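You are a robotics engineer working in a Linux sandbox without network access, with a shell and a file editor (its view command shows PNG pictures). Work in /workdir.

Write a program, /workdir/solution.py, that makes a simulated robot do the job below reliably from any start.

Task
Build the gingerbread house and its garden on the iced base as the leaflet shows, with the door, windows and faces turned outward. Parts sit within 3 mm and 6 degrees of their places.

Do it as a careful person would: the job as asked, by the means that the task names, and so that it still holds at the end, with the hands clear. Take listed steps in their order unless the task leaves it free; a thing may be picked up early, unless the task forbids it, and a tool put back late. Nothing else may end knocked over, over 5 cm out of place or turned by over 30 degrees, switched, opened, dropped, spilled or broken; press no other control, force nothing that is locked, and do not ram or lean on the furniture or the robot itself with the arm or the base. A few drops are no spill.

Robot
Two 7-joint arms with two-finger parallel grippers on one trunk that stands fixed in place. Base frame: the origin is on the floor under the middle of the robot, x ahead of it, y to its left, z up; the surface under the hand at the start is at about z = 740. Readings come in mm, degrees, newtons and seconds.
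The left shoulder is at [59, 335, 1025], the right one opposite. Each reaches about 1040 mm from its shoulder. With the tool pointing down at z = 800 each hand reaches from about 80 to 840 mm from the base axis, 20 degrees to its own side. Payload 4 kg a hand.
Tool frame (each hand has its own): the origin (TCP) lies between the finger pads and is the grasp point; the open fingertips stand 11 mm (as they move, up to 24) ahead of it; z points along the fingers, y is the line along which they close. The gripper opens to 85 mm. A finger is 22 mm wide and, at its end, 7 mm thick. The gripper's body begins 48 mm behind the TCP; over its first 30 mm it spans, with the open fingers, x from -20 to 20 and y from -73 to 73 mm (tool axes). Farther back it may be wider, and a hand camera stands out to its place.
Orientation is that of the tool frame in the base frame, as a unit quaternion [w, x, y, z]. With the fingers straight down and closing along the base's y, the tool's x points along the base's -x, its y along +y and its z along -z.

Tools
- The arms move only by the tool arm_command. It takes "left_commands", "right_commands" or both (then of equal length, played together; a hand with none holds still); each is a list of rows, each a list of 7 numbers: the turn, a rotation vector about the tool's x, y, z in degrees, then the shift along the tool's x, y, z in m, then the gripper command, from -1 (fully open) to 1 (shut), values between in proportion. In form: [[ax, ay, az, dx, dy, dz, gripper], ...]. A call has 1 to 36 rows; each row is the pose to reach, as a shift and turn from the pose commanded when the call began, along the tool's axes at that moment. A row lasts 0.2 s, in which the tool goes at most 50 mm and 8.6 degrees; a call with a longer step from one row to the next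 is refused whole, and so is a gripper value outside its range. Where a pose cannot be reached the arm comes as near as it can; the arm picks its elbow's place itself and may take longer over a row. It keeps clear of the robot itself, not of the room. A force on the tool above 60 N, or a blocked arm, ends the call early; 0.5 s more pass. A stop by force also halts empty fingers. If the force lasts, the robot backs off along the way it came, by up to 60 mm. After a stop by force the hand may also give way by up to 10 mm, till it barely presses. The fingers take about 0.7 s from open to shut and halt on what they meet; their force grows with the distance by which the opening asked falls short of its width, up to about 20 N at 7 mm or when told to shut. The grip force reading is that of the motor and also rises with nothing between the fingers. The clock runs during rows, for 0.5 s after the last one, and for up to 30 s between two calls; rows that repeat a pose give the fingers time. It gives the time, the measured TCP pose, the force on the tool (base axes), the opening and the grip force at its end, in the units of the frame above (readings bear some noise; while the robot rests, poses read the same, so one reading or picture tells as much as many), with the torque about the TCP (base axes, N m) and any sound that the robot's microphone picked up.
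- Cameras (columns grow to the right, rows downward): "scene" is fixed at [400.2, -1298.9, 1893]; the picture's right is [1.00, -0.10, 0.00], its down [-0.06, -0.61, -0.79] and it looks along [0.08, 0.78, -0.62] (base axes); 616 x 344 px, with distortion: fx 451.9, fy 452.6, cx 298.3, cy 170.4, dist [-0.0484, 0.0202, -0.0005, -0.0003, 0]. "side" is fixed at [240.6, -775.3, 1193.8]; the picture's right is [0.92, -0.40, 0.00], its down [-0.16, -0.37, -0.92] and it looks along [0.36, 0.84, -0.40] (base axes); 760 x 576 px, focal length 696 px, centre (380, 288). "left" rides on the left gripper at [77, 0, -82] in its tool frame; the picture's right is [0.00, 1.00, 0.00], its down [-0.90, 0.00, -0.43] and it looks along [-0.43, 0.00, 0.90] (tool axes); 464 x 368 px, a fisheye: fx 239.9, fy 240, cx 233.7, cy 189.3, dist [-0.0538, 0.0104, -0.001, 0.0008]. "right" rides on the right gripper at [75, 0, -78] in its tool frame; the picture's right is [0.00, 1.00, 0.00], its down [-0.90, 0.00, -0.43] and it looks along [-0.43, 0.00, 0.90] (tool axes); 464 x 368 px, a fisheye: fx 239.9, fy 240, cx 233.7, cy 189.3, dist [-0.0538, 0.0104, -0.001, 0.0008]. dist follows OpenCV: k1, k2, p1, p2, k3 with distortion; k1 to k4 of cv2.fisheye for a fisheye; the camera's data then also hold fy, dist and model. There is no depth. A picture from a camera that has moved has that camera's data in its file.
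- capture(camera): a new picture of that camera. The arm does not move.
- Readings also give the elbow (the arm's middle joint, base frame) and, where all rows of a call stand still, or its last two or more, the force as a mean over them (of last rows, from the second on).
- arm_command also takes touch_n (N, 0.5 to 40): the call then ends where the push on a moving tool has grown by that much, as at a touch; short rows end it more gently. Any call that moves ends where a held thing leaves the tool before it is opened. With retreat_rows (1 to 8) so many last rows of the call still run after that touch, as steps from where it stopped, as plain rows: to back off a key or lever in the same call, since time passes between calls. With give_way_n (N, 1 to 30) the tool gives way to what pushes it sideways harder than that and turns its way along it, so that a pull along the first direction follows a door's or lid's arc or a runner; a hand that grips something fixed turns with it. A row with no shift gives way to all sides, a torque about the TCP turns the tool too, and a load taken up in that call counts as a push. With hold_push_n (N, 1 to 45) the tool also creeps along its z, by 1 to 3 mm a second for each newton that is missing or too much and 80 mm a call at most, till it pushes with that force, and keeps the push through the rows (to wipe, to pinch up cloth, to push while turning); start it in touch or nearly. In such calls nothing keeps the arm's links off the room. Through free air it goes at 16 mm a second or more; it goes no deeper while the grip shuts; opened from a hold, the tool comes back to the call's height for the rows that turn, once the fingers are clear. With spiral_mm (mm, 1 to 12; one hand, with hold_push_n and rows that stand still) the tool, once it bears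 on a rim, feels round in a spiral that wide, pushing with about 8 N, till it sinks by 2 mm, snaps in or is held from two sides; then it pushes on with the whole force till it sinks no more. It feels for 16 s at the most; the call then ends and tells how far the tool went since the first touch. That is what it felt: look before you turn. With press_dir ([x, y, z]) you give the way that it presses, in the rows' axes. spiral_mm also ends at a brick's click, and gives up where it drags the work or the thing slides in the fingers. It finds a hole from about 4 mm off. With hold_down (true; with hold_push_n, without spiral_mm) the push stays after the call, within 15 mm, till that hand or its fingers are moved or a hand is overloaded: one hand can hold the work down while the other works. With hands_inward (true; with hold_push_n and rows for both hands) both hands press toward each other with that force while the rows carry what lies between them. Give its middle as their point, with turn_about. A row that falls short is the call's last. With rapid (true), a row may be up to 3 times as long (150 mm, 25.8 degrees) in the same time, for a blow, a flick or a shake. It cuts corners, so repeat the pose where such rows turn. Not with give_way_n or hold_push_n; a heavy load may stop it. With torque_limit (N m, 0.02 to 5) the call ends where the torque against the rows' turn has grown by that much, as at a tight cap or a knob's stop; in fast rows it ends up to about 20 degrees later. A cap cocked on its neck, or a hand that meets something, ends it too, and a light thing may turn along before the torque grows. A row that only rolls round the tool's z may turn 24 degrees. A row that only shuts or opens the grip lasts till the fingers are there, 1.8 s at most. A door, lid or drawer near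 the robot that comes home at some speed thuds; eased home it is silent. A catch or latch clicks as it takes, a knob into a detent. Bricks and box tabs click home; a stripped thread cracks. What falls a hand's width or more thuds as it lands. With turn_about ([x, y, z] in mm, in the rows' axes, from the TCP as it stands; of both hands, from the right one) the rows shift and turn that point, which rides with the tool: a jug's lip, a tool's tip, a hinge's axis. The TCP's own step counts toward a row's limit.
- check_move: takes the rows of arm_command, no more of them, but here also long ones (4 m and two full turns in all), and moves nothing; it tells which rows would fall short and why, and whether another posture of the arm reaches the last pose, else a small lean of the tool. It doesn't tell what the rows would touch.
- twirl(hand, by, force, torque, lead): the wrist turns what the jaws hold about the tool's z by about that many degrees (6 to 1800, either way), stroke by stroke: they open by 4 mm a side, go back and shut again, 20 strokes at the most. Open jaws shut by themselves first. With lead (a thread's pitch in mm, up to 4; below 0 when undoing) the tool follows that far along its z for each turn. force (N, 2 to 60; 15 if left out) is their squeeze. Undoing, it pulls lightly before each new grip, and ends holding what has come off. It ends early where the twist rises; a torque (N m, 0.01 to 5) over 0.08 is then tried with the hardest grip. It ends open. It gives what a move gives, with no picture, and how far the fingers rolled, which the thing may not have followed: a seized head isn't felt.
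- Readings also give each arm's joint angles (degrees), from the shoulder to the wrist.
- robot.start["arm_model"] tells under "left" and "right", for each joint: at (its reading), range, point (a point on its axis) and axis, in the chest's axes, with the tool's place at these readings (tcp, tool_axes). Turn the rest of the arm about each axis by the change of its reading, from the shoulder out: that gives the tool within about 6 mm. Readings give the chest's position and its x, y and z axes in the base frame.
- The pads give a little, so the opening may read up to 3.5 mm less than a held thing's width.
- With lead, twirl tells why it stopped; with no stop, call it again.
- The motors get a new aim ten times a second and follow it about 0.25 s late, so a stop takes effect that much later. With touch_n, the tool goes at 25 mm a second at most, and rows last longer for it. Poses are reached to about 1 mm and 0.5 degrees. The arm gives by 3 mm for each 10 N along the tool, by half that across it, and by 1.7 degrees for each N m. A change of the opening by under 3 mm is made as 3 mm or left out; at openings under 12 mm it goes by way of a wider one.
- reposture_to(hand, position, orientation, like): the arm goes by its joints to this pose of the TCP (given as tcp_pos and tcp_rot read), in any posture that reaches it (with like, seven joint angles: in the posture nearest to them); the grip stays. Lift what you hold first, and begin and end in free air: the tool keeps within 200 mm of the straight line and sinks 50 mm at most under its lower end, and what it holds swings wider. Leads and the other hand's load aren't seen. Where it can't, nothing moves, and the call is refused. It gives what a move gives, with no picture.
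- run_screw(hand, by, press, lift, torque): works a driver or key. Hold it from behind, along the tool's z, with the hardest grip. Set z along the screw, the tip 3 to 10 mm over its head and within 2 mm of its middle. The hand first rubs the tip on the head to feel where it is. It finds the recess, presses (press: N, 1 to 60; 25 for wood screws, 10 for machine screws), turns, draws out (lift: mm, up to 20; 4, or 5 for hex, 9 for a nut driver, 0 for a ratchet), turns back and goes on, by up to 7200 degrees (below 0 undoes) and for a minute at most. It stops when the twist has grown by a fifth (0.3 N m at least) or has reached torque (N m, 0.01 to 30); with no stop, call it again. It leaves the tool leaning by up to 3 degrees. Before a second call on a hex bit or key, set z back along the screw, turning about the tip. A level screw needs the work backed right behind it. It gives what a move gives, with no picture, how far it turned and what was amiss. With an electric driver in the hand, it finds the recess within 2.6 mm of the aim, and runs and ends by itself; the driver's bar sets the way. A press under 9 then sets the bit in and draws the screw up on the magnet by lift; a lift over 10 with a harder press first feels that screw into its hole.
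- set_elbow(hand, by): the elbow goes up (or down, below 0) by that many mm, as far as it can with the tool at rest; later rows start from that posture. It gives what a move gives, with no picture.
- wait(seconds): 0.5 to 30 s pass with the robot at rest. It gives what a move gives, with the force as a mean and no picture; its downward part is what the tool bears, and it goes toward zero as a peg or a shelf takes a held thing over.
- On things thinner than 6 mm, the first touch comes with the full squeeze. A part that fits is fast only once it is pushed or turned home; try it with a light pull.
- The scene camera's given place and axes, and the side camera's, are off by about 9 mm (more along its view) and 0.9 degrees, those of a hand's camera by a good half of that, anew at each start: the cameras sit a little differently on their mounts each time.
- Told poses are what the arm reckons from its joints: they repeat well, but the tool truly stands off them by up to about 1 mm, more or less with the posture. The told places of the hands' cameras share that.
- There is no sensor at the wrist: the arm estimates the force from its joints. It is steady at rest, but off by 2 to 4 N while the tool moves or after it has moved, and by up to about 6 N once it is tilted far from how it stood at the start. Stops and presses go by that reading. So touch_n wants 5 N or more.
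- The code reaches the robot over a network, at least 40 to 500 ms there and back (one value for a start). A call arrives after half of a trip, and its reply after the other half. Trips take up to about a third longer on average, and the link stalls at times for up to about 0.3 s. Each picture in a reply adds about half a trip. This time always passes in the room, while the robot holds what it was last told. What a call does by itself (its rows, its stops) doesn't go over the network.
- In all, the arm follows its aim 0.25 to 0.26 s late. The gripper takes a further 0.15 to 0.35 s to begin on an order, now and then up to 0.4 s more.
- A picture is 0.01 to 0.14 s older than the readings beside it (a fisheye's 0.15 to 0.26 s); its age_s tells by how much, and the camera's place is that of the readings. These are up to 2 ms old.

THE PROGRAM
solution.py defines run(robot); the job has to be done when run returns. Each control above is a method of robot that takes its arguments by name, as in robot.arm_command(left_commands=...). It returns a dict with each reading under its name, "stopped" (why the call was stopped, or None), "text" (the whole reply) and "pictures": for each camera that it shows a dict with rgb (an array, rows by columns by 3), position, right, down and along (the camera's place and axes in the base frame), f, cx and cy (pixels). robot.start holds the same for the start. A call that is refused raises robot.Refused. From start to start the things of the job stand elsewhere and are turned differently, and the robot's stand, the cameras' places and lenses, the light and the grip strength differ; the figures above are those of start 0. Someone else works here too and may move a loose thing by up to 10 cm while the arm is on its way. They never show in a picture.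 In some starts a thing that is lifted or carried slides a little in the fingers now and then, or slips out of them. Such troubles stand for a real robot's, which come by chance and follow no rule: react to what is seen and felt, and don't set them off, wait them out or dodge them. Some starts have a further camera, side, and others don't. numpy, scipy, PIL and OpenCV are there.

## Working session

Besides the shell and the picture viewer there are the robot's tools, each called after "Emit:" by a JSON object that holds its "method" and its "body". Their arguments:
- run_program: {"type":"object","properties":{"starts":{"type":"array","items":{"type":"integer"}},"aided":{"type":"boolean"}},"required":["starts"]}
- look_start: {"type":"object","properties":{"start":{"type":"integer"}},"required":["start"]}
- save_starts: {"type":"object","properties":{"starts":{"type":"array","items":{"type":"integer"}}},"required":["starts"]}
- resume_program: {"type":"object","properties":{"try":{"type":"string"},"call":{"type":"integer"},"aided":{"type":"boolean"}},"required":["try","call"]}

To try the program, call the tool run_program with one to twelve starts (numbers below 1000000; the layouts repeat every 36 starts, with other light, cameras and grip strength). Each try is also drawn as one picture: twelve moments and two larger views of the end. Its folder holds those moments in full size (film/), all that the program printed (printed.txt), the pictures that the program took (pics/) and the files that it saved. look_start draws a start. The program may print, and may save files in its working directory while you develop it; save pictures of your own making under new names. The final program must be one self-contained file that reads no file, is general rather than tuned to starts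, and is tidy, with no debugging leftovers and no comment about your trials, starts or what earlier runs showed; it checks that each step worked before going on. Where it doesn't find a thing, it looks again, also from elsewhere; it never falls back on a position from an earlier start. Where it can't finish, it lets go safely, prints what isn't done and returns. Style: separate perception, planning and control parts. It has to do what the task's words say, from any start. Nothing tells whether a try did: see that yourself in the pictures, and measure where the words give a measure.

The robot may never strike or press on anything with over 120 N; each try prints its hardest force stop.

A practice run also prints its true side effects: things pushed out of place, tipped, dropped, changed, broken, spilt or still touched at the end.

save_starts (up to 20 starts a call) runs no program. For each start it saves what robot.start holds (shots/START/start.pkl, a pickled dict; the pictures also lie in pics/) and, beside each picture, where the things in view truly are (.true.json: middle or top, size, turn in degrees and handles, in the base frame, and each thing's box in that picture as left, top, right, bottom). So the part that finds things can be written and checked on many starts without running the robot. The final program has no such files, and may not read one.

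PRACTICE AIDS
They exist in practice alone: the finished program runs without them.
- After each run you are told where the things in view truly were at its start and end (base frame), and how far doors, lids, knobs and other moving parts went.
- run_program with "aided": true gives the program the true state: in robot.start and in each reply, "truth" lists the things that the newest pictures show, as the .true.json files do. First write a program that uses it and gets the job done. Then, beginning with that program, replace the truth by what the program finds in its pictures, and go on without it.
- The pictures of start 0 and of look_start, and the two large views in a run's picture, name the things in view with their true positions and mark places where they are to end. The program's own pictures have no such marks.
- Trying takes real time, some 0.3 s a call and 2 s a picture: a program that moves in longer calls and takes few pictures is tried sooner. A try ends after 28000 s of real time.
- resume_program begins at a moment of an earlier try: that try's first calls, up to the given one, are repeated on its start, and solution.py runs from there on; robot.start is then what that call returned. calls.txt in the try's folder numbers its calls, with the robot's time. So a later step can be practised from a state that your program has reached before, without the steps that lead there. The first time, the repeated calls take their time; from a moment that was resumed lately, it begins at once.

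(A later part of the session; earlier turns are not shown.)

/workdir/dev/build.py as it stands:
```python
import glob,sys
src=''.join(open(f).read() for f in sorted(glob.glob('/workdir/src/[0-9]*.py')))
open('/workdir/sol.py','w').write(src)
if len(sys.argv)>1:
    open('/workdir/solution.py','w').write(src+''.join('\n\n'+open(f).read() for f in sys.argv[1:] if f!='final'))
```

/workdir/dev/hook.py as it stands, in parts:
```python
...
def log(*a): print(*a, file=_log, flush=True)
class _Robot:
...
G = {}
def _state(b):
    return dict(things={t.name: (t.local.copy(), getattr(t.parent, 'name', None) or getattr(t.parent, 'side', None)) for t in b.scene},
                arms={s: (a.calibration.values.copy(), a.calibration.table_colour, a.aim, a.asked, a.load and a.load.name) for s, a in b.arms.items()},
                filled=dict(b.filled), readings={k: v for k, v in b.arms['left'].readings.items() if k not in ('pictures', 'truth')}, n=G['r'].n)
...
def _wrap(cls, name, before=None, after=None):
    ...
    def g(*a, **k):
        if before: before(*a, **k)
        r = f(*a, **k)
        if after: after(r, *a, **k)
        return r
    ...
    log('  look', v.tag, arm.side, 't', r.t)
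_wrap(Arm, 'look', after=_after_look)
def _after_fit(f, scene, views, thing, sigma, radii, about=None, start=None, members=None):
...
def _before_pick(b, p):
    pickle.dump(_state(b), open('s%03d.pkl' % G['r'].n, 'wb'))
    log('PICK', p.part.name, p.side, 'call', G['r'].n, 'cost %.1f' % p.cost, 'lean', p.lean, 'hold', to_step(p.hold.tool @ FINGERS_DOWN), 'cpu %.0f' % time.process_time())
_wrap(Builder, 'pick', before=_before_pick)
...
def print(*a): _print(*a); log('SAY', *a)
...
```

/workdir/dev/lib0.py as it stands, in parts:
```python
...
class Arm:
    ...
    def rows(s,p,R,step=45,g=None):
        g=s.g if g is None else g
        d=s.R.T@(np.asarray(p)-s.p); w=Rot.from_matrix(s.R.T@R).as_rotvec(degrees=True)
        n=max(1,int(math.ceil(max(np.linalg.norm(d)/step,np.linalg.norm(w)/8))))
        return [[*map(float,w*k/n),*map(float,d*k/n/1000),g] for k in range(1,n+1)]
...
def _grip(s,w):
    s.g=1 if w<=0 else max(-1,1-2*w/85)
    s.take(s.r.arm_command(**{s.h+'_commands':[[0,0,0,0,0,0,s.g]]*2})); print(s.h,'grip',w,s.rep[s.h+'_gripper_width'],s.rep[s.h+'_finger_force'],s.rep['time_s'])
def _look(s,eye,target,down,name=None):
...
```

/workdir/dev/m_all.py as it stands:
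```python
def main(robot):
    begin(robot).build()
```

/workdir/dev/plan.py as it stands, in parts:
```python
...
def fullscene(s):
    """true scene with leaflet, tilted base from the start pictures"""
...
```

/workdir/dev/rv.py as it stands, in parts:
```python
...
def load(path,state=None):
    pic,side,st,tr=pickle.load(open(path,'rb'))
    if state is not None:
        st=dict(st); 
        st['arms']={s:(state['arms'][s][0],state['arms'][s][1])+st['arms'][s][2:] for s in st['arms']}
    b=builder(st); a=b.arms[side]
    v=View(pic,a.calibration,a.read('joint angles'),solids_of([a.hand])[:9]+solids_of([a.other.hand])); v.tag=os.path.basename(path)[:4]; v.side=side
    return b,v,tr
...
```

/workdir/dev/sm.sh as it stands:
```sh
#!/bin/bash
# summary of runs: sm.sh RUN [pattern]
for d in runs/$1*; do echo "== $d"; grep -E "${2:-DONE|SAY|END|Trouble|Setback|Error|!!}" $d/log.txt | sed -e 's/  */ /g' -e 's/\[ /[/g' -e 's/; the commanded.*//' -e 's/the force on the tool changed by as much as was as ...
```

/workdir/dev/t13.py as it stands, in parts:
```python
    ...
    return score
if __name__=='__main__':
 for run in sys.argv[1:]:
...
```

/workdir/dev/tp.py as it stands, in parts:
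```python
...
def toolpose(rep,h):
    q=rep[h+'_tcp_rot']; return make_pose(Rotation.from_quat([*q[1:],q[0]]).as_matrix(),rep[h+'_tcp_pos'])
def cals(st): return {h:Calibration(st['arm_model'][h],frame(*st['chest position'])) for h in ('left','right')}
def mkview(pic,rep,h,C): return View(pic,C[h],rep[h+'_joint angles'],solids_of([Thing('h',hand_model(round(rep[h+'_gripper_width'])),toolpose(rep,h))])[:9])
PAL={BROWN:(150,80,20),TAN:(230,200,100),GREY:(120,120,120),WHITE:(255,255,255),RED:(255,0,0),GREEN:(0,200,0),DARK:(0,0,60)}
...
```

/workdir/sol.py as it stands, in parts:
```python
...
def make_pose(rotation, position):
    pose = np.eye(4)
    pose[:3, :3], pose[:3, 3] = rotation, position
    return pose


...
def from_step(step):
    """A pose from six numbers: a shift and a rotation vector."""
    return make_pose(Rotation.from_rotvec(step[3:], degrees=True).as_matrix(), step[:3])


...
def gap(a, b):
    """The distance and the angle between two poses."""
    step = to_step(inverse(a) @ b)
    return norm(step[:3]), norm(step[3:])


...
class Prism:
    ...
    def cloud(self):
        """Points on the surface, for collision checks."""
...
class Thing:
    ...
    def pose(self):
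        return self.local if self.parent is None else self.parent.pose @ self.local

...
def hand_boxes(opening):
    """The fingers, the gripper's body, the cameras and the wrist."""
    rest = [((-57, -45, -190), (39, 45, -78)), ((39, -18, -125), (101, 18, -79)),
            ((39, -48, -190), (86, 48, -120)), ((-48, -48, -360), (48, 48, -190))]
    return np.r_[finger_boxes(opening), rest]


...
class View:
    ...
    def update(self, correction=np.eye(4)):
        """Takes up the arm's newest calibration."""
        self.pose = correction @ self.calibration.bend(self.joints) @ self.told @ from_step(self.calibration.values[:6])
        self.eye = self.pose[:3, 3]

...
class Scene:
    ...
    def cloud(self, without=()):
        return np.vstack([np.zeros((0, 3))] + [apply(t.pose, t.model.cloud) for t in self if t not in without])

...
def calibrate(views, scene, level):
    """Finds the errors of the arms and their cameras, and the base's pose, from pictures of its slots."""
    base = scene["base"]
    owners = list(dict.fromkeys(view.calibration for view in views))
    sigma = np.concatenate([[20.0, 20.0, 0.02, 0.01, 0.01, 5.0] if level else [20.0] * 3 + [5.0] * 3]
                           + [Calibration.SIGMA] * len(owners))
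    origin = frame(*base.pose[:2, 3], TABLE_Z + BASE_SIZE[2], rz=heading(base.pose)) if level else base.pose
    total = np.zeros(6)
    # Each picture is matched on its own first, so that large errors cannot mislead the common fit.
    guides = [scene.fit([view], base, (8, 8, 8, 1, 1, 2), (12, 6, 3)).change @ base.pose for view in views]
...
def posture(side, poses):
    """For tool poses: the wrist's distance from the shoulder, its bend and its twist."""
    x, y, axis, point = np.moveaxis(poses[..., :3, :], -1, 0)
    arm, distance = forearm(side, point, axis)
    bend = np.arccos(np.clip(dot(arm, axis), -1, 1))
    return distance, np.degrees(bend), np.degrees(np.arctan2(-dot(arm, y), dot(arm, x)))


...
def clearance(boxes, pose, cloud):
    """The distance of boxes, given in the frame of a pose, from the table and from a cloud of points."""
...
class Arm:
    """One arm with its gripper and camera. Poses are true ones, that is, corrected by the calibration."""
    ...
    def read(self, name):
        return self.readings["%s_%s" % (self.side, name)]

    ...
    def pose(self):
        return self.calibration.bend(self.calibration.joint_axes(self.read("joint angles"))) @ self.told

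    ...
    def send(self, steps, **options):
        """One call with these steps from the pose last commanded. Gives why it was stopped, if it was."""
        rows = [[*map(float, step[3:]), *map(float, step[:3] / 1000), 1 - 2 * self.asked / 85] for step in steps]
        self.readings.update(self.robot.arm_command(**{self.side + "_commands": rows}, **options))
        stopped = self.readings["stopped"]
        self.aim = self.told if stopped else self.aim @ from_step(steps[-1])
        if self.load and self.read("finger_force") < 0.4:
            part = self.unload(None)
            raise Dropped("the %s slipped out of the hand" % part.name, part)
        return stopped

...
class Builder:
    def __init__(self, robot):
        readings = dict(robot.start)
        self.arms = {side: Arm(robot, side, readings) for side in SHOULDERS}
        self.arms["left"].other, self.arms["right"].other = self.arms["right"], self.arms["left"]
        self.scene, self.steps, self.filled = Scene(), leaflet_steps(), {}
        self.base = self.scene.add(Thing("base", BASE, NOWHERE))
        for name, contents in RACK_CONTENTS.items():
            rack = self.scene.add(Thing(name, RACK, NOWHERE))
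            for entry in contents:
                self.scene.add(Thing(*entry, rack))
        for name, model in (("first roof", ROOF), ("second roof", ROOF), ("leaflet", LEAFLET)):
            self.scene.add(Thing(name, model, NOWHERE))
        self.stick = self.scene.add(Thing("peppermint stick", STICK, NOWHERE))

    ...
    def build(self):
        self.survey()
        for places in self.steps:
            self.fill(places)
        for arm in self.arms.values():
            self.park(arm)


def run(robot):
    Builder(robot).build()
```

Emit:
{"method": "run_program", "body": {"starts": [55,57,58], "aided": true}}

```text
start 55: the program crashed; ended at 2 s after 1 calls; force stops 0; side effects: none; picture: runs/034_start55/film.png
truly, at the start (base frame, mm): iced gingerbread base middle [441.0, 45.0, 748.0], turned 16.0 degrees; gingerbread wall middle [567.0, 396.0, 783.0], turned -92.0 degrees; gingerbread wall middle [615.0, 394.0, 783.0], turned -92.0 degrees; gingerbread door gable middle [663.0, 392.0, 813.0], turned -92.0 degrees; gingerbread window gable middle [711.0, 390.0, 813.0], turned -92.0 degrees; gingerbread fence middle [674.0, -233.0, 770.0], turned -93.0 degrees; gingerbread fence middle [668.0, -336.0, 770.0], turned -93.0 degrees; gingerbread man middle [740.0, -218.0, 787.0], turned -93.0 degrees; snowman cookie middle [735.0, -293.0, 781.0], turned -93.0 degrees; forked tree cookie middle [804.0, -240.0, 790.0], turned -93.0 degrees; pointed tree cookie middle [798.0, -344.0, 794.0], turned -93.0 degrees; gingerbread roof middle [394.0, 332.0, 753.0], turned -93.0 degrees; candy cane middle [711.0, -372.0, 784.0], turned -93.0 degrees; gingerbread roof middle [426.0, -252.0, 753.0], turned -133.0 degrees; candy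 cane middle [751.0, -374.0, 784.0], turned -93.0 degrees; peppermint stick middle [637.0, 177.0, 745.0], turned -113.0 degrees
truly, at the end (base frame, mm): iced gingerbread base middle [441.0, 45.0, 748.0], turned 16.0 degrees; gingerbread wall middle [567.0, 396.0, 783.0], turned -92.0 degrees; gingerbread wall middle [615.0, 394.0, 783.0], turned -92.0 degrees; gingerbread door gable middle [663.0, 392.0, 813.0], turned -92.0 degrees; gingerbread window gable middle [711.0, 390.0, 813.0], turned -92.0 degrees; gingerbread fence middle [674.0, -233.0, 770.0], turned -93.0 degrees; gingerbread fence middle [668.0, -336.0, 770.0], turned -93.0 degrees; gingerbread man middle [740.0, -218.0, 787.0], turned -93.0 degrees; snowman cookie middle [735.0, -293.0, 781.0], turned -93.0 degrees; forked tree cookie middle [804.0, -240.0, 790.0], turned -93.0 degrees; pointed tree cookie middle [798.0, -344.0, 794.0], turned -93.0 degrees; gingerbread roof middle [394.0, 332.0, 753.0], turned -93.0 degrees; candy cane middle [711.0, -372.0, 784.0], turned -93.0 degrees; gingerbread roof middle [426.0, -252.0, 753.0], turned -133.0 degrees; candy cane middle [751.0, -374.0, 784.0], turned -93.0 degrees; peppermint stick middle [637.0, 177.0, 745.0], turned -113.0 degrees
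Traceback (most recent call last):
  File "solution.py", line 1738, in run
    try: main(robot)
         ~~~~^^^^^^^
  File "solution.py", line 1745, in main
    begin(robot).build()
    ~~~~~~~~~~~~~~~~~~^^
  File "solution.py", line 1642, in build
    self.survey()
    ~~~~~~~~~~~^^
  File "solution.py", line 1484, in survey
    arm.travel(tool_pose(arm.side, np.array([500.0, 210.0 * arm.sign, 1160.0]), -UP, 145.0 * arm.sign), self.scene)
    ~~~~~~~~~~^^^^^^^^^^^^^^^^^^^^^^^^^^^^^^^^^^^^^^^^^^^^^^^^^^^^^^^^^^^^^^^^^^^^^^^^^^^^^^^^^^^^^^^^^^^^^^^^^^^^^
  File "solution.py", line 1390, in travel
    stopped = self.follow(route(self.side, self.pose, self.twist, pose, max(self.opening, self.asked), self.load, cloud))
  File "solution.py", line 1688, in g
    if after: after(r, *a, **k)
              ~~~~~^^^^^^^^^^^^
  File "solution.py", line 1703, in _after_follow
    log('  move', G['r'].n, arm.side, poses[-1][:3, 3], 'err', e, 'F', arm.read('ft_force'), 'w', arm.opening, arm.read('finger_force'), 'j', np.round(arm.read('joint angles')).astype(int), 'tw %.0f' % arm.twist, 't', G['r'].t, r or '')
    ~~~^^^^^^^^^^^^^^^^^^^^^^^^^^^^^^^^^^^^^^^^^^^^^^^^^^^^^^^^^^^^^^^^^^^^^^^^^^^^^^^^^^^^^^^^^^^^^^^^^^^^^^^^^^^^^^^^^^^^^^^^^^^^^^^^^^^^^^^^^^^^^^^^^^^^^^^^^^^^^^^^^^^^^^^^^^^^^^^^^^^^^^^^^^^^^^^^^^^^^^^^^^^^^^^^^^^^^^^^^^^^^^^^^^^^^
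  File "solution.py", line 1656, in log
    def log(*a): print(*a, file=_log, flush=True)
                 ~~~~~^^^^^^^^^^^^^^^^^^^^^^^^^^^
TypeError: print() got an unexpected keyword argument 'file'

During handling of the above exception, another exception occurred:

Traceback (most recent call last):
  File "solution.py", line 1739, in run
    except Exception: log(traceback.format_exc()); print(traceback.format_exc()[-600:])
                      ~~~^^^^^^^^^^^^^^^^^^^^^^^^
  File "solution.py", line 1656, in log
    def log(*a): print(*a, file=_log, flush=True)
                 ~~~~~^^^^^^^^^^^^^^^^^^^^^^^^^^^
TypeError: print() got an unexpected keyword argument 'file'

start 57: the program crashed; ended at 2 s after 1 calls; force stops 0; side effects: none; picture: runs/034_start57/film.png
truly, at the start (base frame, mm): iced gingerbread base middle [499.0, -2.0, 748.0], turned 6.0 degrees; gingerbread wall middle [646.0, 343.0, 783.0], turned -92.0 degrees; gingerbread wall middle [694.0, 341.0, 783.0], turned -92.0 degrees; gingerbread door gable middle [742.0, 339.0, 813.0], turned -92.0 degrees; gingerbread window gable middle [790.0, 337.0, 813.0], turned -92.0 degrees; gingerbread fence middle [669.0, -232.0, 770.0], turned -87.0 degrees; gingerbread fence middle [674.0, -336.0, 770.0], turned -87.0 degrees; gingerbread man middle [733.0, -211.0, 787.0], turned -87.0 degrees; snowman cookie middle [737.0, -286.0, 781.0], turned -87.0 degrees; forked tree cookie middle [799.0, -226.0, 790.0], turned -87.0 degrees; pointed tree cookie middle [804.0, -330.0, 794.0], turned -87.0 degrees; gingerbread roof middle [481.0, 213.0, 753.0], turned 74.0 degrees; candy cane middle [720.0, -367.0, 784.0], turned -87.0 degrees; gingerbread roof middle [486.0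, -284.0, 753.0], turned -103.0 degrees; candy cane middle [760.0, -365.0, 784.0], turned -87.0 degrees; peppermint stick middle [744.0, 95.0, 745.0], turned 180.0 degrees
truly, at the end (base frame, mm): iced gingerbread base middle [499.0, -2.0, 748.0], turned 6.0 degrees; gingerbread wall middle [646.0, 343.0, 783.0], turned -92.0 degrees; gingerbread wall middle [694.0, 341.0, 783.0], turned -92.0 degrees; gingerbread door gable middle [742.0, 339.0, 813.0], turned -92.0 degrees; gingerbread window gable middle [790.0, 337.0, 813.0], turned -92.0 degrees; gingerbread fence middle [669.0, -232.0, 770.0], turned -87.0 degrees; gingerbread fence middle [674.0, -336.0, 770.0], turned -87.0 degrees; gingerbread man middle [733.0, -211.0, 787.0], turned -87.0 degrees; snowman cookie middle [737.0, -286.0, 781.0], turned -87.0 degrees; forked tree cookie middle [799.0, -226.0, 790.0], turned -87.0 degrees; pointed tree cookie middle [804.0, -330.0, 794.0], turned -87.0 degrees; gingerbread roof middle [481.0, 213.0, 753.0], turned 74.0 degrees; candy cane middle [720.0, -367.0, 784.0], turned -87.0 degrees; gingerbread roof middle [486.0, -284.0, 753.0], turned -103.0 degrees; candy cane middle [760.0, -365.0, 784.0], turned -87.0 degrees; peppermint stick middle [744.0, 95.0, 745.0], turned 180.0 degrees
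Traceback (most recent call last):
  File "solution.py", line 1738, in run
    try: main(robot)
         ~~~~^^^^^^^
  File "solution.py", line 1745, in main
    begin(robot).build()
    ~~~~~~~~~~~~~~~~~~^^
  File "solution.py", line 1642, in build
    self.survey()
    ~~~~~~~~~~~^^
  File "solution.py", line 1484, in survey
    arm.travel(tool_pose(arm.side, np.array([500.0, 210.0 * arm.sign, 1160.0]), -UP, 145.0 * arm.sign), self.scene)
    ~~~~~~~~~~^^^^^^^^^^^^^^^^^^^^^^^^^^^^^^^^^^^^^^^^^^^^^^^^^^^^^^^^^^^^^^^^^^^^^^^^^^^^^^^^^^^^^^^^^^^^^^^^^^^^^
  File "solution.py", line 1390, in travel
    stopped = self.follow(route(self.side, self.pose, self.twist, pose, max(self.opening, self.asked), self.load, cloud))
  File "solution.py", line 1688, in g
    if after: after(r, *a, **k)
              ~~~~~^^^^^^^^^^^^
  File "solution.py", line 1703, in _after_follow
    log('  move', G['r'].n, arm.side, poses[-1][:3, 3], 'err', e, 'F', arm.read('ft_force'), 'w', arm.opening, arm.read('finger_force'), 'j', np.round(arm.read('joint angles')).astype(int), 'tw %.0f' % arm.twist, 't', G['r'].t, r or '')
    ~~~^^^^^^^^^^^^^^^^^^^^^^^^^^^^^^^^^^^^^^^^^^^^^^^^^^^^^^^^^^^^^^^^^^^^^^^^^^^^^^^^^^^^^^^^^^^^^^^^^^^^^^^^^^^^^^^^^^^^^^^^^^^^^^^^^^^^^^^^^^^^^^^^^^^^^^^^^^^^^^^^^^^^^^^^^^^^^^^^^^^^^^^^^^^^^^^^^^^^^^^^^^^^^^^^^^^^^^^^^^^^^^^^^^^^^
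  File "solution.py", line 1656, in log
    def log(*a): print(*a, file=_log, flush=True)
                 ~~~~~^^^^^^^^^^^^^^^^^^^^^^^^^^^
TypeError: print() got an unexpected keyword argument 'file'

During handling of the above exception, another exception occurred:

Traceback (most recent call last):
  File "solution.py", line 1739, in run
    except Exception: log(traceback.format_exc()); print(traceback.format_exc()[-600:])
                      ~~~^^^^^^^^^^^^^^^^^^^^^^^^
  File "solution.py", line 1656, in log
    def log(*a): print(*a, file=_log, flush=True)
                 ~~~~~^^^^^^^^^^^^^^^^^^^^^^^^^^^
TypeError: print() got an unexpected keyword argument 'file'

start 58: the program crashed; ended at 2 s after 1 calls; force stops 0; side effects: none; picture: runs/034_start58/film.png
truly, at the start (base frame, mm): iced gingerbread base middle [482.0, -42.0, 748.0], turned -179.0 degrees; gingerbread wall middle [620.0, 299.0, 783.0], turned -91.0 degrees; gingerbread wall middle [668.0, 299.0, 783.0], turned -91.0 degrees; gingerbread door gable middle [716.0, 298.0, 813.0], turned -91.0 degrees; gingerbread window gable middle [763.0, 297.0, 813.0], turned -91.0 degrees; gingerbread fence middle [633.0, -284.0, 770.0], turned -85.0 degrees; gingerbread fence middle [642.0, -387.0, 770.0], turned -85.0 degrees; gingerbread man middle [696.0, -260.0, 787.0], turned -85.0 degrees; snowman cookie middle [703.0, -335.0, 781.0], turned -85.0 degrees; forked tree cookie middle [763.0, -273.0, 790.0], turned -85.0 degrees; pointed tree cookie middle [772.0, -376.0, 794.0], turned -85.0 degrees; gingerbread roof middle [471.0, 322.0, 753.0], turned -42.0 degrees; candy cane middle [690.0, -416.0, 784.0], turned -85.0 degrees; gingerbread roof middle [490.0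, -308.0, 753.0], turned 76.0 degrees; candy cane middle [730.0, -412.0, 784.0], turned -85.0 degrees; peppermint stick middle [514.0, 123.0, 745.0], turned -54.0 degrees
truly, at the end (base frame, mm): iced gingerbread base middle [482.0, -42.0, 748.0], turned -179.0 degrees; gingerbread wall middle [620.0, 299.0, 783.0], turned -91.0 degrees; gingerbread wall middle [668.0, 299.0, 783.0], turned -91.0 degrees; gingerbread door gable middle [716.0, 298.0, 813.0], turned -91.0 degrees; gingerbread window gable middle [763.0, 297.0, 813.0], turned -91.0 degrees; gingerbread fence middle [633.0, -284.0, 770.0], turned -85.0 degrees; gingerbread fence middle [642.0, -387.0, 770.0], turned -85.0 degrees; gingerbread man middle [696.0, -260.0, 787.0], turned -85.0 degrees; snowman cookie middle [703.0, -335.0, 781.0], turned -85.0 degrees; forked tree cookie middle [763.0, -273.0, 790.0], turned -85.0 degrees; pointed tree cookie middle [772.0, -376.0, 794.0], turned -85.0 degrees; gingerbread roof middle [471.0, 322.0, 753.0], turned -42.0 degrees; candy cane middle [690.0, -416.0, 784.0], turned -85.0 degrees; gingerbread roof middle [490.0, -308.0, 753.0], turned 76.0 degrees; candy cane middle [730.0, -412.0, 784.0], turned -85.0 degrees; peppermint stick middle [514.0, 123.0, 745.0], turned -54.0 degrees
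Traceback (most recent call last):
  File "solution.py", line 1738, in run
    try: main(robot)
         ~~~~^^^^^^^
  File "solution.py", line 1745, in main
    begin(robot).build()
    ~~~~~~~~~~~~~~~~~~^^
  File "solution.py", line 1642, in build
    self.survey()
    ~~~~~~~~~~~^^
  File "solution.py", line 1484, in survey
    arm.travel(tool_pose(arm.side, np.array([500.0, 210.0 * arm.sign, 1160.0]), -UP, 145.0 * arm.sign), self.scene)
    ~~~~~~~~~~^^^^^^^^^^^^^^^^^^^^^^^^^^^^^^^^^^^^^^^^^^^^^^^^^^^^^^^^^^^^^^^^^^^^^^^^^^^^^^^^^^^^^^^^^^^^^^^^^^^^^
  File "solution.py", line 1390, in travel
    stopped = self.follow(route(self.side, self.pose, self.twist, pose, max(self.opening, self.asked), self.load, cloud))
  File "solution.py", line 1688, in g
    if after: after(r, *a, **k)
              ~~~~~^^^^^^^^^^^^
  File "solution.py", line 1703, in _after_follow
    log('  move', G['r'].n, arm.side, poses[-1][:3, 3], 'err', e, 'F', arm.read('ft_force'), 'w', arm.opening, arm.read('finger_force'), 'j', np.round(arm.read('joint angles')).astype(int), 'tw %.0f' % arm.twist, 't', G['r'].t, r or '')
    ~~~^^^^^^^^^^^^^^^^^^^^^^^^^^^^^^^^^^^^^^^^^^^^^^^^^^^^^^^^^^^^^^^^^^^^^^^^^^^^^^^^^^^^^^^^^^^^^^^^^^^^^^^^^^^^^^^^^^^^^^^^^^^^^^^^^^^^^^^^^^^^^^^^^^^^^^^^^^^^^^^^^^^^^^^^^^^^^^^^^^^^^^^^^^^^^^^^^^^^^^^^^^^^^^^^^^^^^^^^^^^^^^^^^^^^^
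  File "solution.py", line 1656, in log
    def log(*a): print(*a, file=_log, flush=True)
                 ~~~~~^^^^^^^^^^^^^^^^^^^^^^^^^^^
TypeError: print() got an unexpected keyword argument 'file'

During handling of the above exception, another exception occurred:

Traceback (most recent call last):
  File "solution.py", line 1739, in run
    except Exception: log(traceback.format_exc()); print(traceback.format_exc()[-600:])
                      ~~~^^^^^^^^^^^^^^^^^^^^^^^^
  File "solution.py", line 1656, in log
    def log(*a): print(*a, file=_log, flush=True)
                 ~~~~~^^^^^^^^^^^^^^^^^^^^^^^^^^^
TypeError: print() got an unexpected keyword argument 'file'
```

```bash
cd /workdir && sed -i "s/^def log(\*a): print(\*a, file=_log, flush=True)/def log(*a): _log.write(' '.join(map(str, a)) + '\\\\n'); _log.flush()/" dev/hook.py && sed -i "s/except Exception: log(traceback.format_exc()); print(traceback.format_exc()\[-600:\])/except Exception: log(traceback.format_exc()); _print(traceback.format_exc()[-150:])/" dev/hook.py && grep -n "def log\|except Exc" dev/hook.py && cat > dev/mock.py <<'E'
"""offline dry run with perfect perception: python -m dev.mock LAYOUTS  (runs sol.py + hook in /tmp/mock)"""
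import sys, os, time, pickle, types
from dev.plan import fullscene
import numpy as np
os.makedirs('/tmp/mock', exist_ok=True)
def dry(s):
    true = fullscene(s); st = pickle.load(open(f'/workdir/shots/{s}/start.pkl', 'rb'))
    d = '/tmp/mock/%d' % s; os.makedirs(d, exist_ok=True); os.chdir(d); open('log.txt', 'w').close()
    M = types.ModuleType('m'); g = M.__dict__
    exec(compile(open('/workdir/sol.py').read(), '/workdir/sol.py', 'exec'), g)
    notes = []
    def note(t):
        if t not in notes: notes.append(t)
    class Robot:
        class Refused(Exception): pass
        def __init__(r):
            r.start = {k: v for k, v in st.items() if k != 'pictures'}; r.rd = dict(r.start); r.t = 0; r.n = 0
            r.pose = {h: M.make_pose(M.Rotation.from_quat(np.roll(st[h + '_tcp_rot'], -1)).as_matrix(), st[h + '_tcp_pos']) for h in ('left', 'right')}
        def arm_command(r, **kw):
            h = 'left' if 'left_commands' in kw else 'right'; rows = np.array(kw[h + '_commands']); assert 1 <= len(rows) <= 36
            p0 = prev = r.pose[h]; sg = 1 if h == 'left' else -1; j = list(r.rd[h + '_joint angles']); b = g['G']['b']; arm = b.arms[h]; r.n += 1
            w = (1 - rows[-1, 6]) * 42.5; cloud = b.scene.cloud(without=[arm.load])
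            for row in rows:
                p = p0 @ M.from_step(np.r_[row[3:6] * 1000, row[:3]]); dist, ang = M.gap(prev, p); prev = p
                if dist > 50 or ang > 8.6: raise r.Refused('step')
                reach, bend, tw = M.posture(h, p); j[6] = sg * (tw + 360 * round((sg * j[6] - tw) / 360))
                if reach > 734 or abs(j[6]) > 168 or bend > 118: note('LIMIT@%s' % r.what)
                if dist > 8 and M.clearance(M.hand_boxes(w), p, cloud) < 0.3: note('HIT@%s' % r.what)
            r.pose[h] = prev; r.t += 0.2 * len(rows) + 0.7
            r.rd.update({h + '_tcp_pos': list(prev[:3, 3]), h + '_tcp_rot': list(np.roll(M.Rotation.from_matrix(prev[:3, :3]).as_quat(), 1)), h + '_joint angles': j,
                         h + '_gripper_width': w, h + '_finger_force': 3.0, 'stopped': None, 'time_s': r.t, 'text': ''})
            return dict(r.rd)
    robot = Robot(); robot.what = 'survey'; pics = [0]
    def look(arm): pics[0] += 1
    names = {'roof0': 'first roof', 'roof1': 'second roof', 'stick': 'peppermint stick'}
    def survey(b):
        for t in true:
            if t.parent is None: b.scene[names.get(t.name, t.name)].local = t.pose
        if b.stick.pose[0, 3] > 0: b.stick.local = g['MOCK_STICK'](b) if 'MOCK_STICK' in g else b.stick.local
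    M.Arm.look = look; M.Builder.survey = survey; M.Builder.sight = lambda b, v, p: True
    M.register = M.measure = M.confirm = M.locate = lambda *a, **k: True
    M.measure_edge_on = lambda *a, **k: None
    if os.path.exists('/workdir/dev/mock_extra.py'): exec(open('/workdir/dev/mock_extra.py').read(), dict(globals(), M=M, g=g, true=true, layout=s, note=note))
    exec(compile(open('/workdir/dev/hook.py').read().replace("_wrap(Arm, 'look', after=_after_look)", '').replace("pickle.dump(_state(b), open('s%03d.pkl' % G['r'].n, 'wb'))", ''), 'hook', 'exec'), g)
    g['_print'] = lambda *a: note(' '.join(map(str, a)))
    g['_wrap'](M.Builder, 'pick', before=lambda b, p: setattr(robot, 'what', p.part.name))
    g['main'] = lambda r: g['begin'](r).build()
    t0 = time.process_time(); M.run(robot)
    print('%2d' % s, 'filled', len(g['G']['b'].filled), 'calls', robot.n, 'pics', pics[0], 'cpu %.0f' % (time.process_time() - t0), notes, flush=True)
    os.chdir('/workdir')
if __name__ == '__main__':
    for s in sys.argv[1:]: dry(int(s))
E
python dev/build.py dev/hook.py dev/m_all.py && python -m dev.mock 19 21 22
```

```text
4:def log(*a): _log.write(' '.join(map(str, a)) + '\n'); _log.flush()
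87:    except Exception: log(traceback.format_exc()); _print(traceback.format_exc()[-150:])
19 filled 15 calls 177 pics 60 cpu 43 []
21 filled 15 calls 181 pics 60 cpu 41 ['HIT@rear wall']
22 filled 15 calls 175 pics 60 cpu 39 []
```

Emit:
{"method": "run_program", "body": {"starts": [55,57,58], "aided": true}}

```text
start 55: the program ran to its end; ended at 204 s after 114 calls; force stops 0; side effects: gb wall0 is still touched; picture: runs/035_start55/film.png
truly, at the start (base frame, mm): iced gingerbread base middle [441.0, 45.0, 748.0], turned 16.0 degrees; gingerbread wall middle [567.0, 396.0, 783.0], turned -92.0 degrees; gingerbread wall middle [615.0, 394.0, 783.0], turned -92.0 degrees; gingerbread door gable middle [663.0, 392.0, 813.0], turned -92.0 degrees; gingerbread window gable middle [711.0, 390.0, 813.0], turned -92.0 degrees; gingerbread fence middle [674.0, -233.0, 770.0], turned -93.0 degrees; gingerbread fence middle [668.0, -336.0, 770.0], turned -93.0 degrees; gingerbread man middle [740.0, -218.0, 787.0], turned -93.0 degrees; snowman cookie middle [735.0, -293.0, 781.0], turned -93.0 degrees; forked tree cookie middle [804.0, -240.0, 790.0], turned -93.0 degrees; pointed tree cookie middle [798.0, -344.0, 794.0], turned -93.0 degrees; gingerbread roof middle [394.0, 332.0, 753.0], turned -93.0 degrees; candy cane middle [711.0, -372.0, 784.0], turned -93.0 degrees; gingerbread roof middle [426.0, -252.0, 753.0], turned -133.0 degrees; candy cane middle [751.0, -374.0, 784.0], turned -93.0 degrees; peppermint stick middle [637.0, 177.0, 745.0], turned -113.0 degrees
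truly, at the end (base frame, mm): iced gingerbread base middle [440.0, 45.0, 748.0], turned 16.0 degrees; gingerbread wall middle [349.0, 59.0, 848.0], turned -74.0 degrees; gingerbread wall middle [615.0, 394.0, 783.0], turned -92.0 degrees; gingerbread door gable middle [414.0, 21.0, 813.0], turned 16.0 degrees; gingerbread window gable middle [386.0, 117.0, 813.0], turned -164.0 degrees; gingerbread fence middle [674.0, -233.0, 770.0], turned -93.0 degrees; gingerbread fence middle [668.0, -336.0, 770.0], turned -93.0 degrees; gingerbread man middle [740.0, -218.0, 787.0], turned -93.0 degrees; snowman cookie middle [735.0, -293.0, 781.0], turned -93.0 degrees; forked tree cookie middle [804.0, -240.0, 790.0], turned -93.0 degrees; pointed tree cookie middle [798.0, -344.0, 794.0], turned -93.0 degrees; gingerbread roof middle [394.0, 332.0, 753.0], turned -93.0 degrees; candy cane middle [711.0, -372.0, 784.0], turned -93.0 degrees; gingerbread roof middle [426.0, -252.0, 753.0], turned -133.0 degrees; candy cane middle [751.0, -374.0, 784.0], turned -93.0 degrees; peppermint stick middle [637.0, 177.0, 745.0], turned -113.0 degrees
**k)
  File "solution.py", line 1596, in put
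    raise Setback("the %s does not go in" % part.name)
<run_path>.Setback: the front wall does not go in

start 57: the program ran to its end; ended at 648 s after 306 calls; force stops 0; side effects: none; picture: runs/035_start57/film.png
truly, at the start (base frame, mm): iced gingerbread base middle [499.0, -2.0, 748.0], turned 6.0 degrees; gingerbread wall middle [646.0, 343.0, 783.0], turned -92.0 degrees; gingerbread wall middle [694.0, 341.0, 783.0], turned -92.0 degrees; gingerbread door gable middle [742.0, 339.0, 813.0], turned -92.0 degrees; gingerbread window gable middle [790.0, 337.0, 813.0], turned -92.0 degrees; gingerbread fence middle [669.0, -232.0, 770.0], turned -87.0 degrees; gingerbread fence middle [674.0, -336.0, 770.0], turned -87.0 degrees; gingerbread man middle [733.0, -211.0, 787.0], turned -87.0 degrees; snowman cookie middle [737.0, -286.0, 781.0], turned -87.0 degrees; forked tree cookie middle [799.0, -226.0, 790.0], turned -87.0 degrees; pointed tree cookie middle [804.0, -330.0, 794.0], turned -87.0 degrees; gingerbread roof middle [481.0, 213.0, 753.0], turned 74.0 degrees; candy cane middle [720.0, -367.0, 784.0], turned -87.0 degrees; gingerbread roof middle [486.0, -284.0, 753.0], turned -103.0 degrees; candy cane middle [760.0, -365.0, 784.0], turned -87.0 degrees; peppermint stick middle [744.0, 95.0, 745.0], turned 180.0 degrees
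truly, at the end (base frame, mm): iced gingerbread base middle [499.0, -2.0, 748.0], turned 6.0 degrees; gingerbread wall middle [416.0, 24.0, 793.0], turned -84.0 degrees; gingerbread wall middle [516.0, 35.0, 793.0], turned 96.0 degrees; gingerbread door gable middle [471.0, -20.0, 811.0], turned 6.0 degrees; gingerbread window gable middle [461.0, 79.0, 811.0], turned -174.0 degrees; gingerbread fence middle [616.0, -83.0, 768.0], turned 6.0 degrees; gingerbread fence middle [405.0, -105.0, 777.0], turned 6.0 degrees; gingerbread man middle [546.0, -70.0, 785.0], turned 6.0 degrees; snowman cookie middle [607.0, -26.0, 779.0], turned 6.0 degrees; forked tree cookie middle [599.0, 58.0, 788.0], turned 6.0 degrees; pointed tree cookie middle [804.0, -330.0, 794.0], turned -87.0 degrees; gingerbread roof middle [417.0, 25.0, 854.0], turned -174.0 degrees; candy cane middle [720.0, -368.0, 783.0], turned -87.0 degrees; gingerbread roof middle [515.0, 34.0, 854.0], turned 6.0 degrees; candy cane middle [760.0, -366.0, 783.0], turned -87.0 degrees; peppermint stick middle [466.0, 30.0, 884.0], turned -174.0 degrees
the hand missed the peppermint stick
the second fence does not sit in its place
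the rear cane was not in its place
the rear cane was not in its place
the rear cane was not in its place
the rear cane was not in its place
the rear cane was not in its place
the rear cane was not in its place
"solution.py", line 1537, in pick
    raise Setback("the %s was not in its place" % part.name)
<run_path>.Setback: the rear cane was not in its place

start 58: the program ran to its end; ended at 295 s after 149 calls; force stops 0; side effects: gb roof0 is still touched; picture: runs/035_start58/film.png
truly, at the start (base frame, mm): iced gingerbread base middle [482.0, -42.0, 748.0], turned -179.0 degrees; gingerbread wall middle [620.0, 299.0, 783.0], turned -91.0 degrees; gingerbread wall middle [668.0, 299.0, 783.0], turned -91.0 degrees; gingerbread door gable middle [716.0, 298.0, 813.0], turned -91.0 degrees; gingerbread window gable middle [763.0, 297.0, 813.0], turned -91.0 degrees; gingerbread fence middle [633.0, -284.0, 770.0], turned -85.0 degrees; gingerbread fence middle [642.0, -387.0, 770.0], turned -85.0 degrees; gingerbread man middle [696.0, -260.0, 787.0], turned -85.0 degrees; snowman cookie middle [703.0, -335.0, 781.0], turned -85.0 degrees; forked tree cookie middle [763.0, -273.0, 790.0], turned -85.0 degrees; pointed tree cookie middle [772.0, -376.0, 794.0], turned -85.0 degrees; gingerbread roof middle [471.0, 322.0, 753.0], turned -42.0 degrees; candy cane middle [690.0, -416.0, 784.0], turned -85.0 degrees; gingerbread roof middle [490.0, -308.0, 753.0], turned 76.0 degrees; candy cane middle [730.0, -412.0, 784.0], turned -85.0 degrees; peppermint stick middle [514.0, 123.0, 745.0], turned -54.0 degrees
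truly, at the end (base frame, mm): iced gingerbread base middle [482.0, -42.0, 748.0], turned -179.0 degrees; gingerbread wall middle [463.0, -78.0, 793.0], turned -89.0 degrees; gingerbread wall middle [563.0, -75.0, 793.0], turned 91.0 degrees; gingerbread door gable middle [512.0, -26.0, 811.0], turned -178.0 degrees; gingerbread window gable middle [514.0, -126.0, 811.0], turned 2.0 degrees; gingerbread fence middle [633.0, -284.0, 770.0], turned -85.0 degrees; gingerbread fence middle [642.0, -387.0, 770.0], turned -85.0 degrees; gingerbread man middle [696.0, -260.0, 787.0], turned -85.0 degrees; snowman cookie middle [703.0, -335.0, 781.0], turned -85.0 degrees; forked tree cookie middle [763.0, -273.0, 790.0], turned -85.0 degrees; pointed tree cookie middle [772.0, -376.0, 794.0], turned -85.0 degrees; gingerbread roof middle [381.0, 324.0, 768.0], turned -42.0 degrees; candy cane middle [690.0, -416.0, 784.0], turned -85.0 degrees; gingerbread roof middle [464.0, -79.0, 854.0], turned -179.0 degrees; candy cane middle [730.0, -412.0, 784.0], turned -85.0 degrees; peppermint stick middle [514.0, 123.0, 745.0], turned -54.0 degrees
the first roof was not in its place
 File "solution.py", line 1016, in route
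    raise Trouble("no clear way for the %s hand" % side)
<run_path>.Trouble: no clear way for the right hand
```

```bash
cd /workdir; dev/sm.sh 035
```

```text
== runs/035_start55
 !! call 37 arm_command stopped in row 6 (left hand): touch
 !! call 42 arm_command stopped in row 5 (left hand): touch
 !! call 47 arm_command stopped in row 4 (left hand): touch
 DONE door gable est err [-0.42 0.65 -0.48 0.35 -0.31 1.04] true or gable [-2.52 1.17 0.21] dyaw -0.3 tilt 0
 DONE window gable est err [-0.03 0.61 -0.91 0.37 -0.09 0.06] true ow gable [1.53 -0.89 0.21] dyaw -0.3 tilt 0
 !! call 92 arm_command stopped in row 10 (left hand): touch
 !! call 97 arm_command stopped in row 5 (left hand): touch
 !! call 102 arm_command stopped in row 5 (left hand): touch
 !! call 107 arm_command stopped in row 5 (left hand): touch
 !! call 112 arm_command stopped in row 7 (left hand): touch
 raise Setback("the %s does not go in" % part.name)
<run_path>.Setback: the front wall does not go in
END sim 204.2 pics 39 cpu 40
== runs/035_start57
 DONE door gable est err [0.43 -1.33 -0.62 -0.39 -0.18 0.59] true or gable [-1.02 -0.18 0.21] dyaw 0.4 tilt 0
 DONE window gable est err [-0.4 0.92 -0.92 0.17 0.04 0.45] true ow gable [1.22 -0.32 0.21] dyaw 0.4 tilt 0
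 DONE left wall est err [1.1 3.09 -1.26 1.28 0.2 -0.51] true ead wall [1.13 -0.47 0.01] dyaw 0.4 tilt 0
 DONE right wall est err [-0.42 0.14 -1.88 0.13 0.01 -0.13] true ead wall [-0.93 -0.03 0.01] dyaw 0.4 tilt 0
 DONE left roof est err [-0.27 1.21 -1.42 0.1 -0.61 -0.09] true ead roof [1.16 -0.91 2.23] dyaw 0.4 tilt 40
 !! call 126 arm_command stopped in row 7 (left hand): touch
 DONE right roof est err [-0.36 -1.86 -1.13 -0.26 0.78 -0.15] true ead roof [-0.6 -1.74 0.75] dyaw 0.4 tilt 40
 DONE gingerbread man est err [0.06 -1.28 -0.28 -1.54 -0.11 -0.03] true read man [-1.29 -0.28 0.51] dyaw 0.4 tilt 0
 DONE snowman est err [-0.24 -0.14 -1.37 0.22 -0.25 -1.98] true n cookie [-1.27 0.53 -0.49] dyaw 0.4 tilt 0
 DONE forked tree est err [0.4 2.03 -1. 1.31 -0.12 -0.02] true e cookie [-1. -0.09 0.01] dyaw 0.4 tilt 0
SAY the hand missed the peppermint stick
 DONE peppermint stick est err [0.43 0.93 -2.73 3.11 0.53 0.72] true nt stick [-0.92 1.2 -1.37] dyaw 0.4 tilt 9
 DONE right fence est err [0.55 1.33 -0.9 1.11 -0.33 0.09] true ad fence [-0.9 -0.07 0.51] dyaw 0.4 tilt 0
SAY the second fence does not sit in its place
 DONE left fence est err [7.25 0.83 7.85 2.2 -15.95 0.35] true ad fence [2.96 -1.3 9.51] dyaw 0.4 tilt 17
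SAY the rear cane was not in its place
SAY the rear cane was not in its place
SAY the rear cane was not in its place
SAY the rear cane was not in its place
SAY the rear cane was not in its place
SAY the rear cane was not in its place
 raise Setback("the %s was not in its place" % part.name)
<run_path>.Setback: the rear cane was not in its place
END sim 647.5 pics 85 cpu 70
== runs/035_start58
 !! call 40 arm_command stopped in row 5 (left hand): touch
 !! call 45 arm_command stopped in row 6 (left hand): touch
 !! call 50 arm_command stopped in row 6 (left hand): touch
 !! call 55 arm_command stopped in row 6 (left hand): touch
 DONE door gable est err [-0.4 0.89 -0.82 -0.37 -0.04 0.79] true or gable [-1.75 -0.32 0.21] dyaw 0.7 tilt 0
 DONE window gable est err [0.57 -0.86 -0.39 -0.3 -0.01 0.14] true ow gable [1.51 0.3 0.21] dyaw -0.3 tilt 0
 DONE right wall est err [0.49 2.95 -1.53 0.66 -0.17 0.13] true ead wall [0.56 1.6 0.01] dyaw -0.3 tilt 0
 DONE left wall est err [0.15 0.01 -1.46 -0.1 0.11 -0.14] true ead wall [1.19 -1.66 0.01] dyaw -0.3 tilt 0
 DONE right roof est err [1. 0.92 -1.56 0.16 -0.34 -0.13] true ead roof [-1. 1.58 0.41] dyaw -0.3 tilt 40
SAY the first roof was not in its place
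 raise Trouble("no clear way for the %s hand" % side)
<run_path>.Trouble: no clear way for the right hand
END sim 295.2 pics 44 cpu 45
```

```bash
cd /workdir && cat > dev/lg.sh <<'E'
#!/bin/bash
# condensed log: lg.sh run [from-pattern] [lines]
sed -n "/${2:-PICK}/,\$p" runs/$1*/log.txt | grep -v -E "text:|!! call|${X:-zzz}" | sed -e 's/ j \[.*\] tw/ tw/' -e 's/  */ /g' -e 's/\[ /[/g' -e 's/ t [0-9.]*//' -e 's/stopped in row \([0-9]*\).*/STOP\1/' -e 's/-0\. /0 /g' -e 's/0\. /0 /g' | cut -c1-${W:-150} | head -${3:-60}
E
X="fit base" dev/lg.sh 035_start55 "PICK door" 40; X="fit base" dev/lg.sh 035_start55 "PICK front" 42
```

```text
PICK door gable left call 26 cost 0.0 lean 0 hold [0 0 115.38 0 0 180 ] cpu 26
 move 27 left [665.32 393.21 923.6 ] err [-0.37 0.41 1.05 -0.11 0.07 -0.12] F [-1.2, 0.8, -0.4] w 28.9 0.0 tw 87 
 look v028 left
 fit wall rack 1 [2.11 -4.21 -0.01 0 0 0.14] 387/464
 fit door gable 1 [0.27 0.12 -0.04 0.03 0.07 -0.17] 78/113
 move 29 left [661.21 393.46 913.33] err [-0.01 1.09 1.48 -0.17 0 0.01] F [-1.3, 0.3, 1.0] w 28.9 0.0 tw 88 
 move 30 left [661.21 393.51 873.33] err [-0.04 -0.4 -0.41 -0.17 0 0.02] F [-0.7, 1.3, 0.7] w 28.9 0.0 tw 87 
 grip 31 left 23 22.8 0.1
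 grip 32 left 6.4 7.2 2.7
 move 33 left [661.66 393.41 888.74] err [-0.53 -0.33 0.2 -0.04 -0.08 0.01] F [-0.1, 1.9, 0.7] w 6.8 3.3 tw 87 
PUT door gable call 33
 move 34 left [415.63 23.37 893.79] err [0.53 0.02 0 -0.19 -0.1 -0.13] F [-0.5, 1.0, 0.9] w 6.8 3.7 tw -74 
 look v035 left
 slid [-5.5 0 0 ] true or gable [1.31 0.72 0.21] dyaw -0.4 tilt 0
 move 36 left [420.91 24.91 886.79] err [-0.27 0.33 0.4 -0.18 -0.1 -0.13] F [-0.5, 0.0, -0.4] w 6.8 2.9 tw -74 
 move 37 left [420.99 25.33 871.78] err [0.31 0.53 -9.41 -0.13 -0.07 -0.09] F [-0.7, 0.4, 0.2] w 6.8 3.1 tw -74 STOP6
 look v038 left
 slid [0 0 4.] true or gable [-0.06 0.66 -0.2 ] dyaw -0.4 tilt 1
 move 39 left [421.44 24.92 889.78] err [-0.22 0.04 0.19 -0.13 0.1 0 ] F [-0.8, 0.4, 0.2] w 6.8 3.4 tw -73 
 look v040 left
 slid [0 0 0.] true or gable [0.07 0.84 -0.59] dyaw -0.4 tilt 1
 move 41 left [420.91 24.91 882.79] err [0.18 -0.16 -0.3 0.35 0.21 -0.13] F [-0.7, 0.4, 0.3] w 6.8 3.1 tw -74 
 move 42 left [420.7 24.15 867.81] err [0 -0.2 -10.18 0.36 0.16 -0.09] F [-0.8, 0.2, -0.4] w 6.8 3.3 tw -75 STOP5
 look v043 left
 slid [0 0 4.] true or gable [-1.64 0 -1.97] dyaw -0.4 tilt 2
 move 44 left [420.64 24.31 885.81] err [-0.1 -0.03 -0.08 -0.11 -0.02 0 ] F [-0.6, -0.5, -1.1] w 6.8 2.8 tw -74 
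 look v045 left
 slid [1. 0 0.] true or gable [-2.24 1.04 -1.88] dyaw -0.4 tilt 2
 move 46 left [421.68 25.13 878.79] err [-0.34 -0.4 -0.1 -0.31 0 0.45] F [-0.4, -0.6, -0.5] w 6.8 3.5 tw -73 
 move 47 left [421.52 25.66 863.79] err [-0.74 0.48 -12.1 -0.11 0.02 0.32] F [0.1, -0.2, 0.1] w 6.8 3.0 tw -73 STOP4
 look v048 left
 slid [0 0 2.] true or gable [-1.96 -0.31 -2.89] dyaw 0.2 tilt 3
 move 49 left [420.94 25.02 883.79] err [1.05 -0.43 -0.3 -0.11 -0.02 0 ] F [-0.5, 0.4, -0.2] w 6.8 4.0 tw -73 
 look v050 left
 slid [0.5 0 0 ] true or gable [-3.22 0.33 -3.09] dyaw 0.2 tilt 3
 move 51 left [417.74 23.98 876.79] err [0.59 -0.58 0.4 -0.19 -0.1 -0.13] F [-1.0, 0.6, -0.9] w 6.8 3.2 tw -74 
 move 52 left [417.81 24.37 861.78] err [1.83 -0.44 -2.31 -0.16 0.16 -0.2 ] F [1.4, 0.5, 4.2] w 6.8 3.4 tw -75 
 look v053 left
 slid [0 0 0.] true or gable [-2.85 0.6 -2.07] dyaw -0.5 tilt 0
 grip 54 left 15 14.8 0.1
PICK front wall left call 74 cost 0.0 lean 0 hold [0 0 74.38 0 0 180 ] cpu 35
 move 76 left [565.4 398.04 875.37] err [-0.06 0.32 0.56 -0.01 0.1 -0.04] F [-0.9, 1.3, 1.6] w 23.1 0.0 tw 84 
 look v077 left
 fit wall rack 1 [0.51 -0.77 -0.01 0 0 0.04] 251/289
 fit front wall 1 [0.42 0.17 -0.03 0.08 0 -0.17] 82/111
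 move 78 left [564.75 397.08 860.34] err [-0.23 0.28 0.12 -0.01 -0.06 -0.34] F [0.2, 2.4, 1.5] w 23.1 0.0 tw 83 
 move 79 left [564.75 397.08 820.34] err [-0.16 -0.13 0.32 0.07 0.01 0.15] F [0.7, 1.4, 1.8] w 23.1 0.0 tw 82 
 grip 80 left 6.4 7.2 1.7
 grip 81 left 23 22.8 0.1
 grip 82 left 6.33 7.2 2.4
 move 83 left [565.24 397.13 835.22] err [-0.27 0.47 0.3 0.13 -0.07 0.1 ] F [-0.1, 1.0, 1.9] w 6.8 2.8 tw 82 
PUT left wall call 83
 move 84 left [353.41 56.9 920.25] err [0.01 -0.21 -0.16 -0.14 0.02 0.07] F [-1.2, 1.2, -1.0] w 6.8 2.4 tw 13 
 look v085 left
 fit door gable 1 [0.67 -0.18 0 0.05 0.12 -0.7 ] 73/75
 fit window gable 1 [-1.07 -0.75 -0.08 -0.27 -0.05 0.56] 67/73
 slid [-1. 0 -0.] true ead wall [0.03 -3.6 -0.16] dyaw -0.2 tilt 0
 move 86 left [354.51 56.44 913.25] err [-0.35 0.41 -0.16 -0.14 0.02 0.07] F [-2.8, 1.0, -0.6] w 6.8 2.8 tw 12 
 move 87 left [354.68 56.51 830.25] err [0.41 -0.56 0.04 -0.1 0.01 -0.03] F [0.6, -0.4, -0.9] w 6.8 2.2 tw 7 
 look v088 left
 slid [0 0 34.] true ead wall [-0.55 -3.14 -33.96] dyaw -0.3 tilt 0
 move 89 left [355.33 56.27 886.25] err [-0.05 -0.52 -0.16 -0.07 0.01 0.06] F [0.0, 0.3, -1.2] w 6.8 2.2 tw 11 
 look v090 left
 fit door gable 1 [-0.52 -0.2 -0.07 0.18 -0.11 0.41] 70/72
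 fit window gable 1 [1.02 -0.22 -0.09 -0.1 0.06 0.05] 56/72
 slid [3. 0 0.] true ead wall [-3.49 -3.67 -34.16] dyaw -0.2 tilt 0
 move 91 left [352.97 58.82 879.25] err [0.02 -0.57 -0.36 -0.14 0.02 -0.02] F [-0.6, 0.0, -0.6] w 7.2 2.7 tw 10 
 move 92 left [353.06 58.86 796.25] err [0.46 -0.44 -64.76 -0.1 0.01 -0.01] F [-0.2, 2.2, 0.0] w 7.2 3.0 tw 9 STOP10
 look v093 left
 slid [0 0 18.] true ead wall [-3.25 -3.54 -45.76] dyaw -0.3 tilt 0
 move 94 left [353.62 58.66 868.25] err [-0.08 0.29 -1.16 0.07 0.09 0 ] F [0.2, 3.3, -0.7] w 7.2 3.2 tw 10 
 look v095 left
 fit door gable 1 [0.03 -0.43 0.06 0.01 -0.07 -0.48] 66/68
 fit window gable 1 [0.22 -0.04 -0.01 -0.16 -0.01 -0.07] 45/63
 slid [1.5 0 0 ] true ead wall [-4.72 -3.29 -46.15] dyaw -0.3 tilt 1
 move 96 left [352.94 58.48 861.25] err [-0.41 0.43 -0.56 0.46 -0.14 -0.01] F [1.0, 2.0, -0.1] w 7.2 2.5 tw 8 
 move 97 left [352.79 58.38 778.26] err [-0.3 -0.64 -79.15 0.3 0.06 -0.01] F [1.1, 2.1, 0.2] w 6.8 2.9 tw 8 STOP5
 look v098 left
 slid [0 0 2.] true ead wall [-4.42 -3.4 -44.13] dyaw -0.3 tilt 1
 move 99 left [353.12 58.86 866.25] err [0.37 0.52 -0.57 0 0 0 ] F [0.7, 2.0, 0.1] w 6.8 3.2 tw 9 
 look v100 left
 fit door gable 1 [-0.38 -0.35 0.03 -0.47 -0.11 0.03] 70/75
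```

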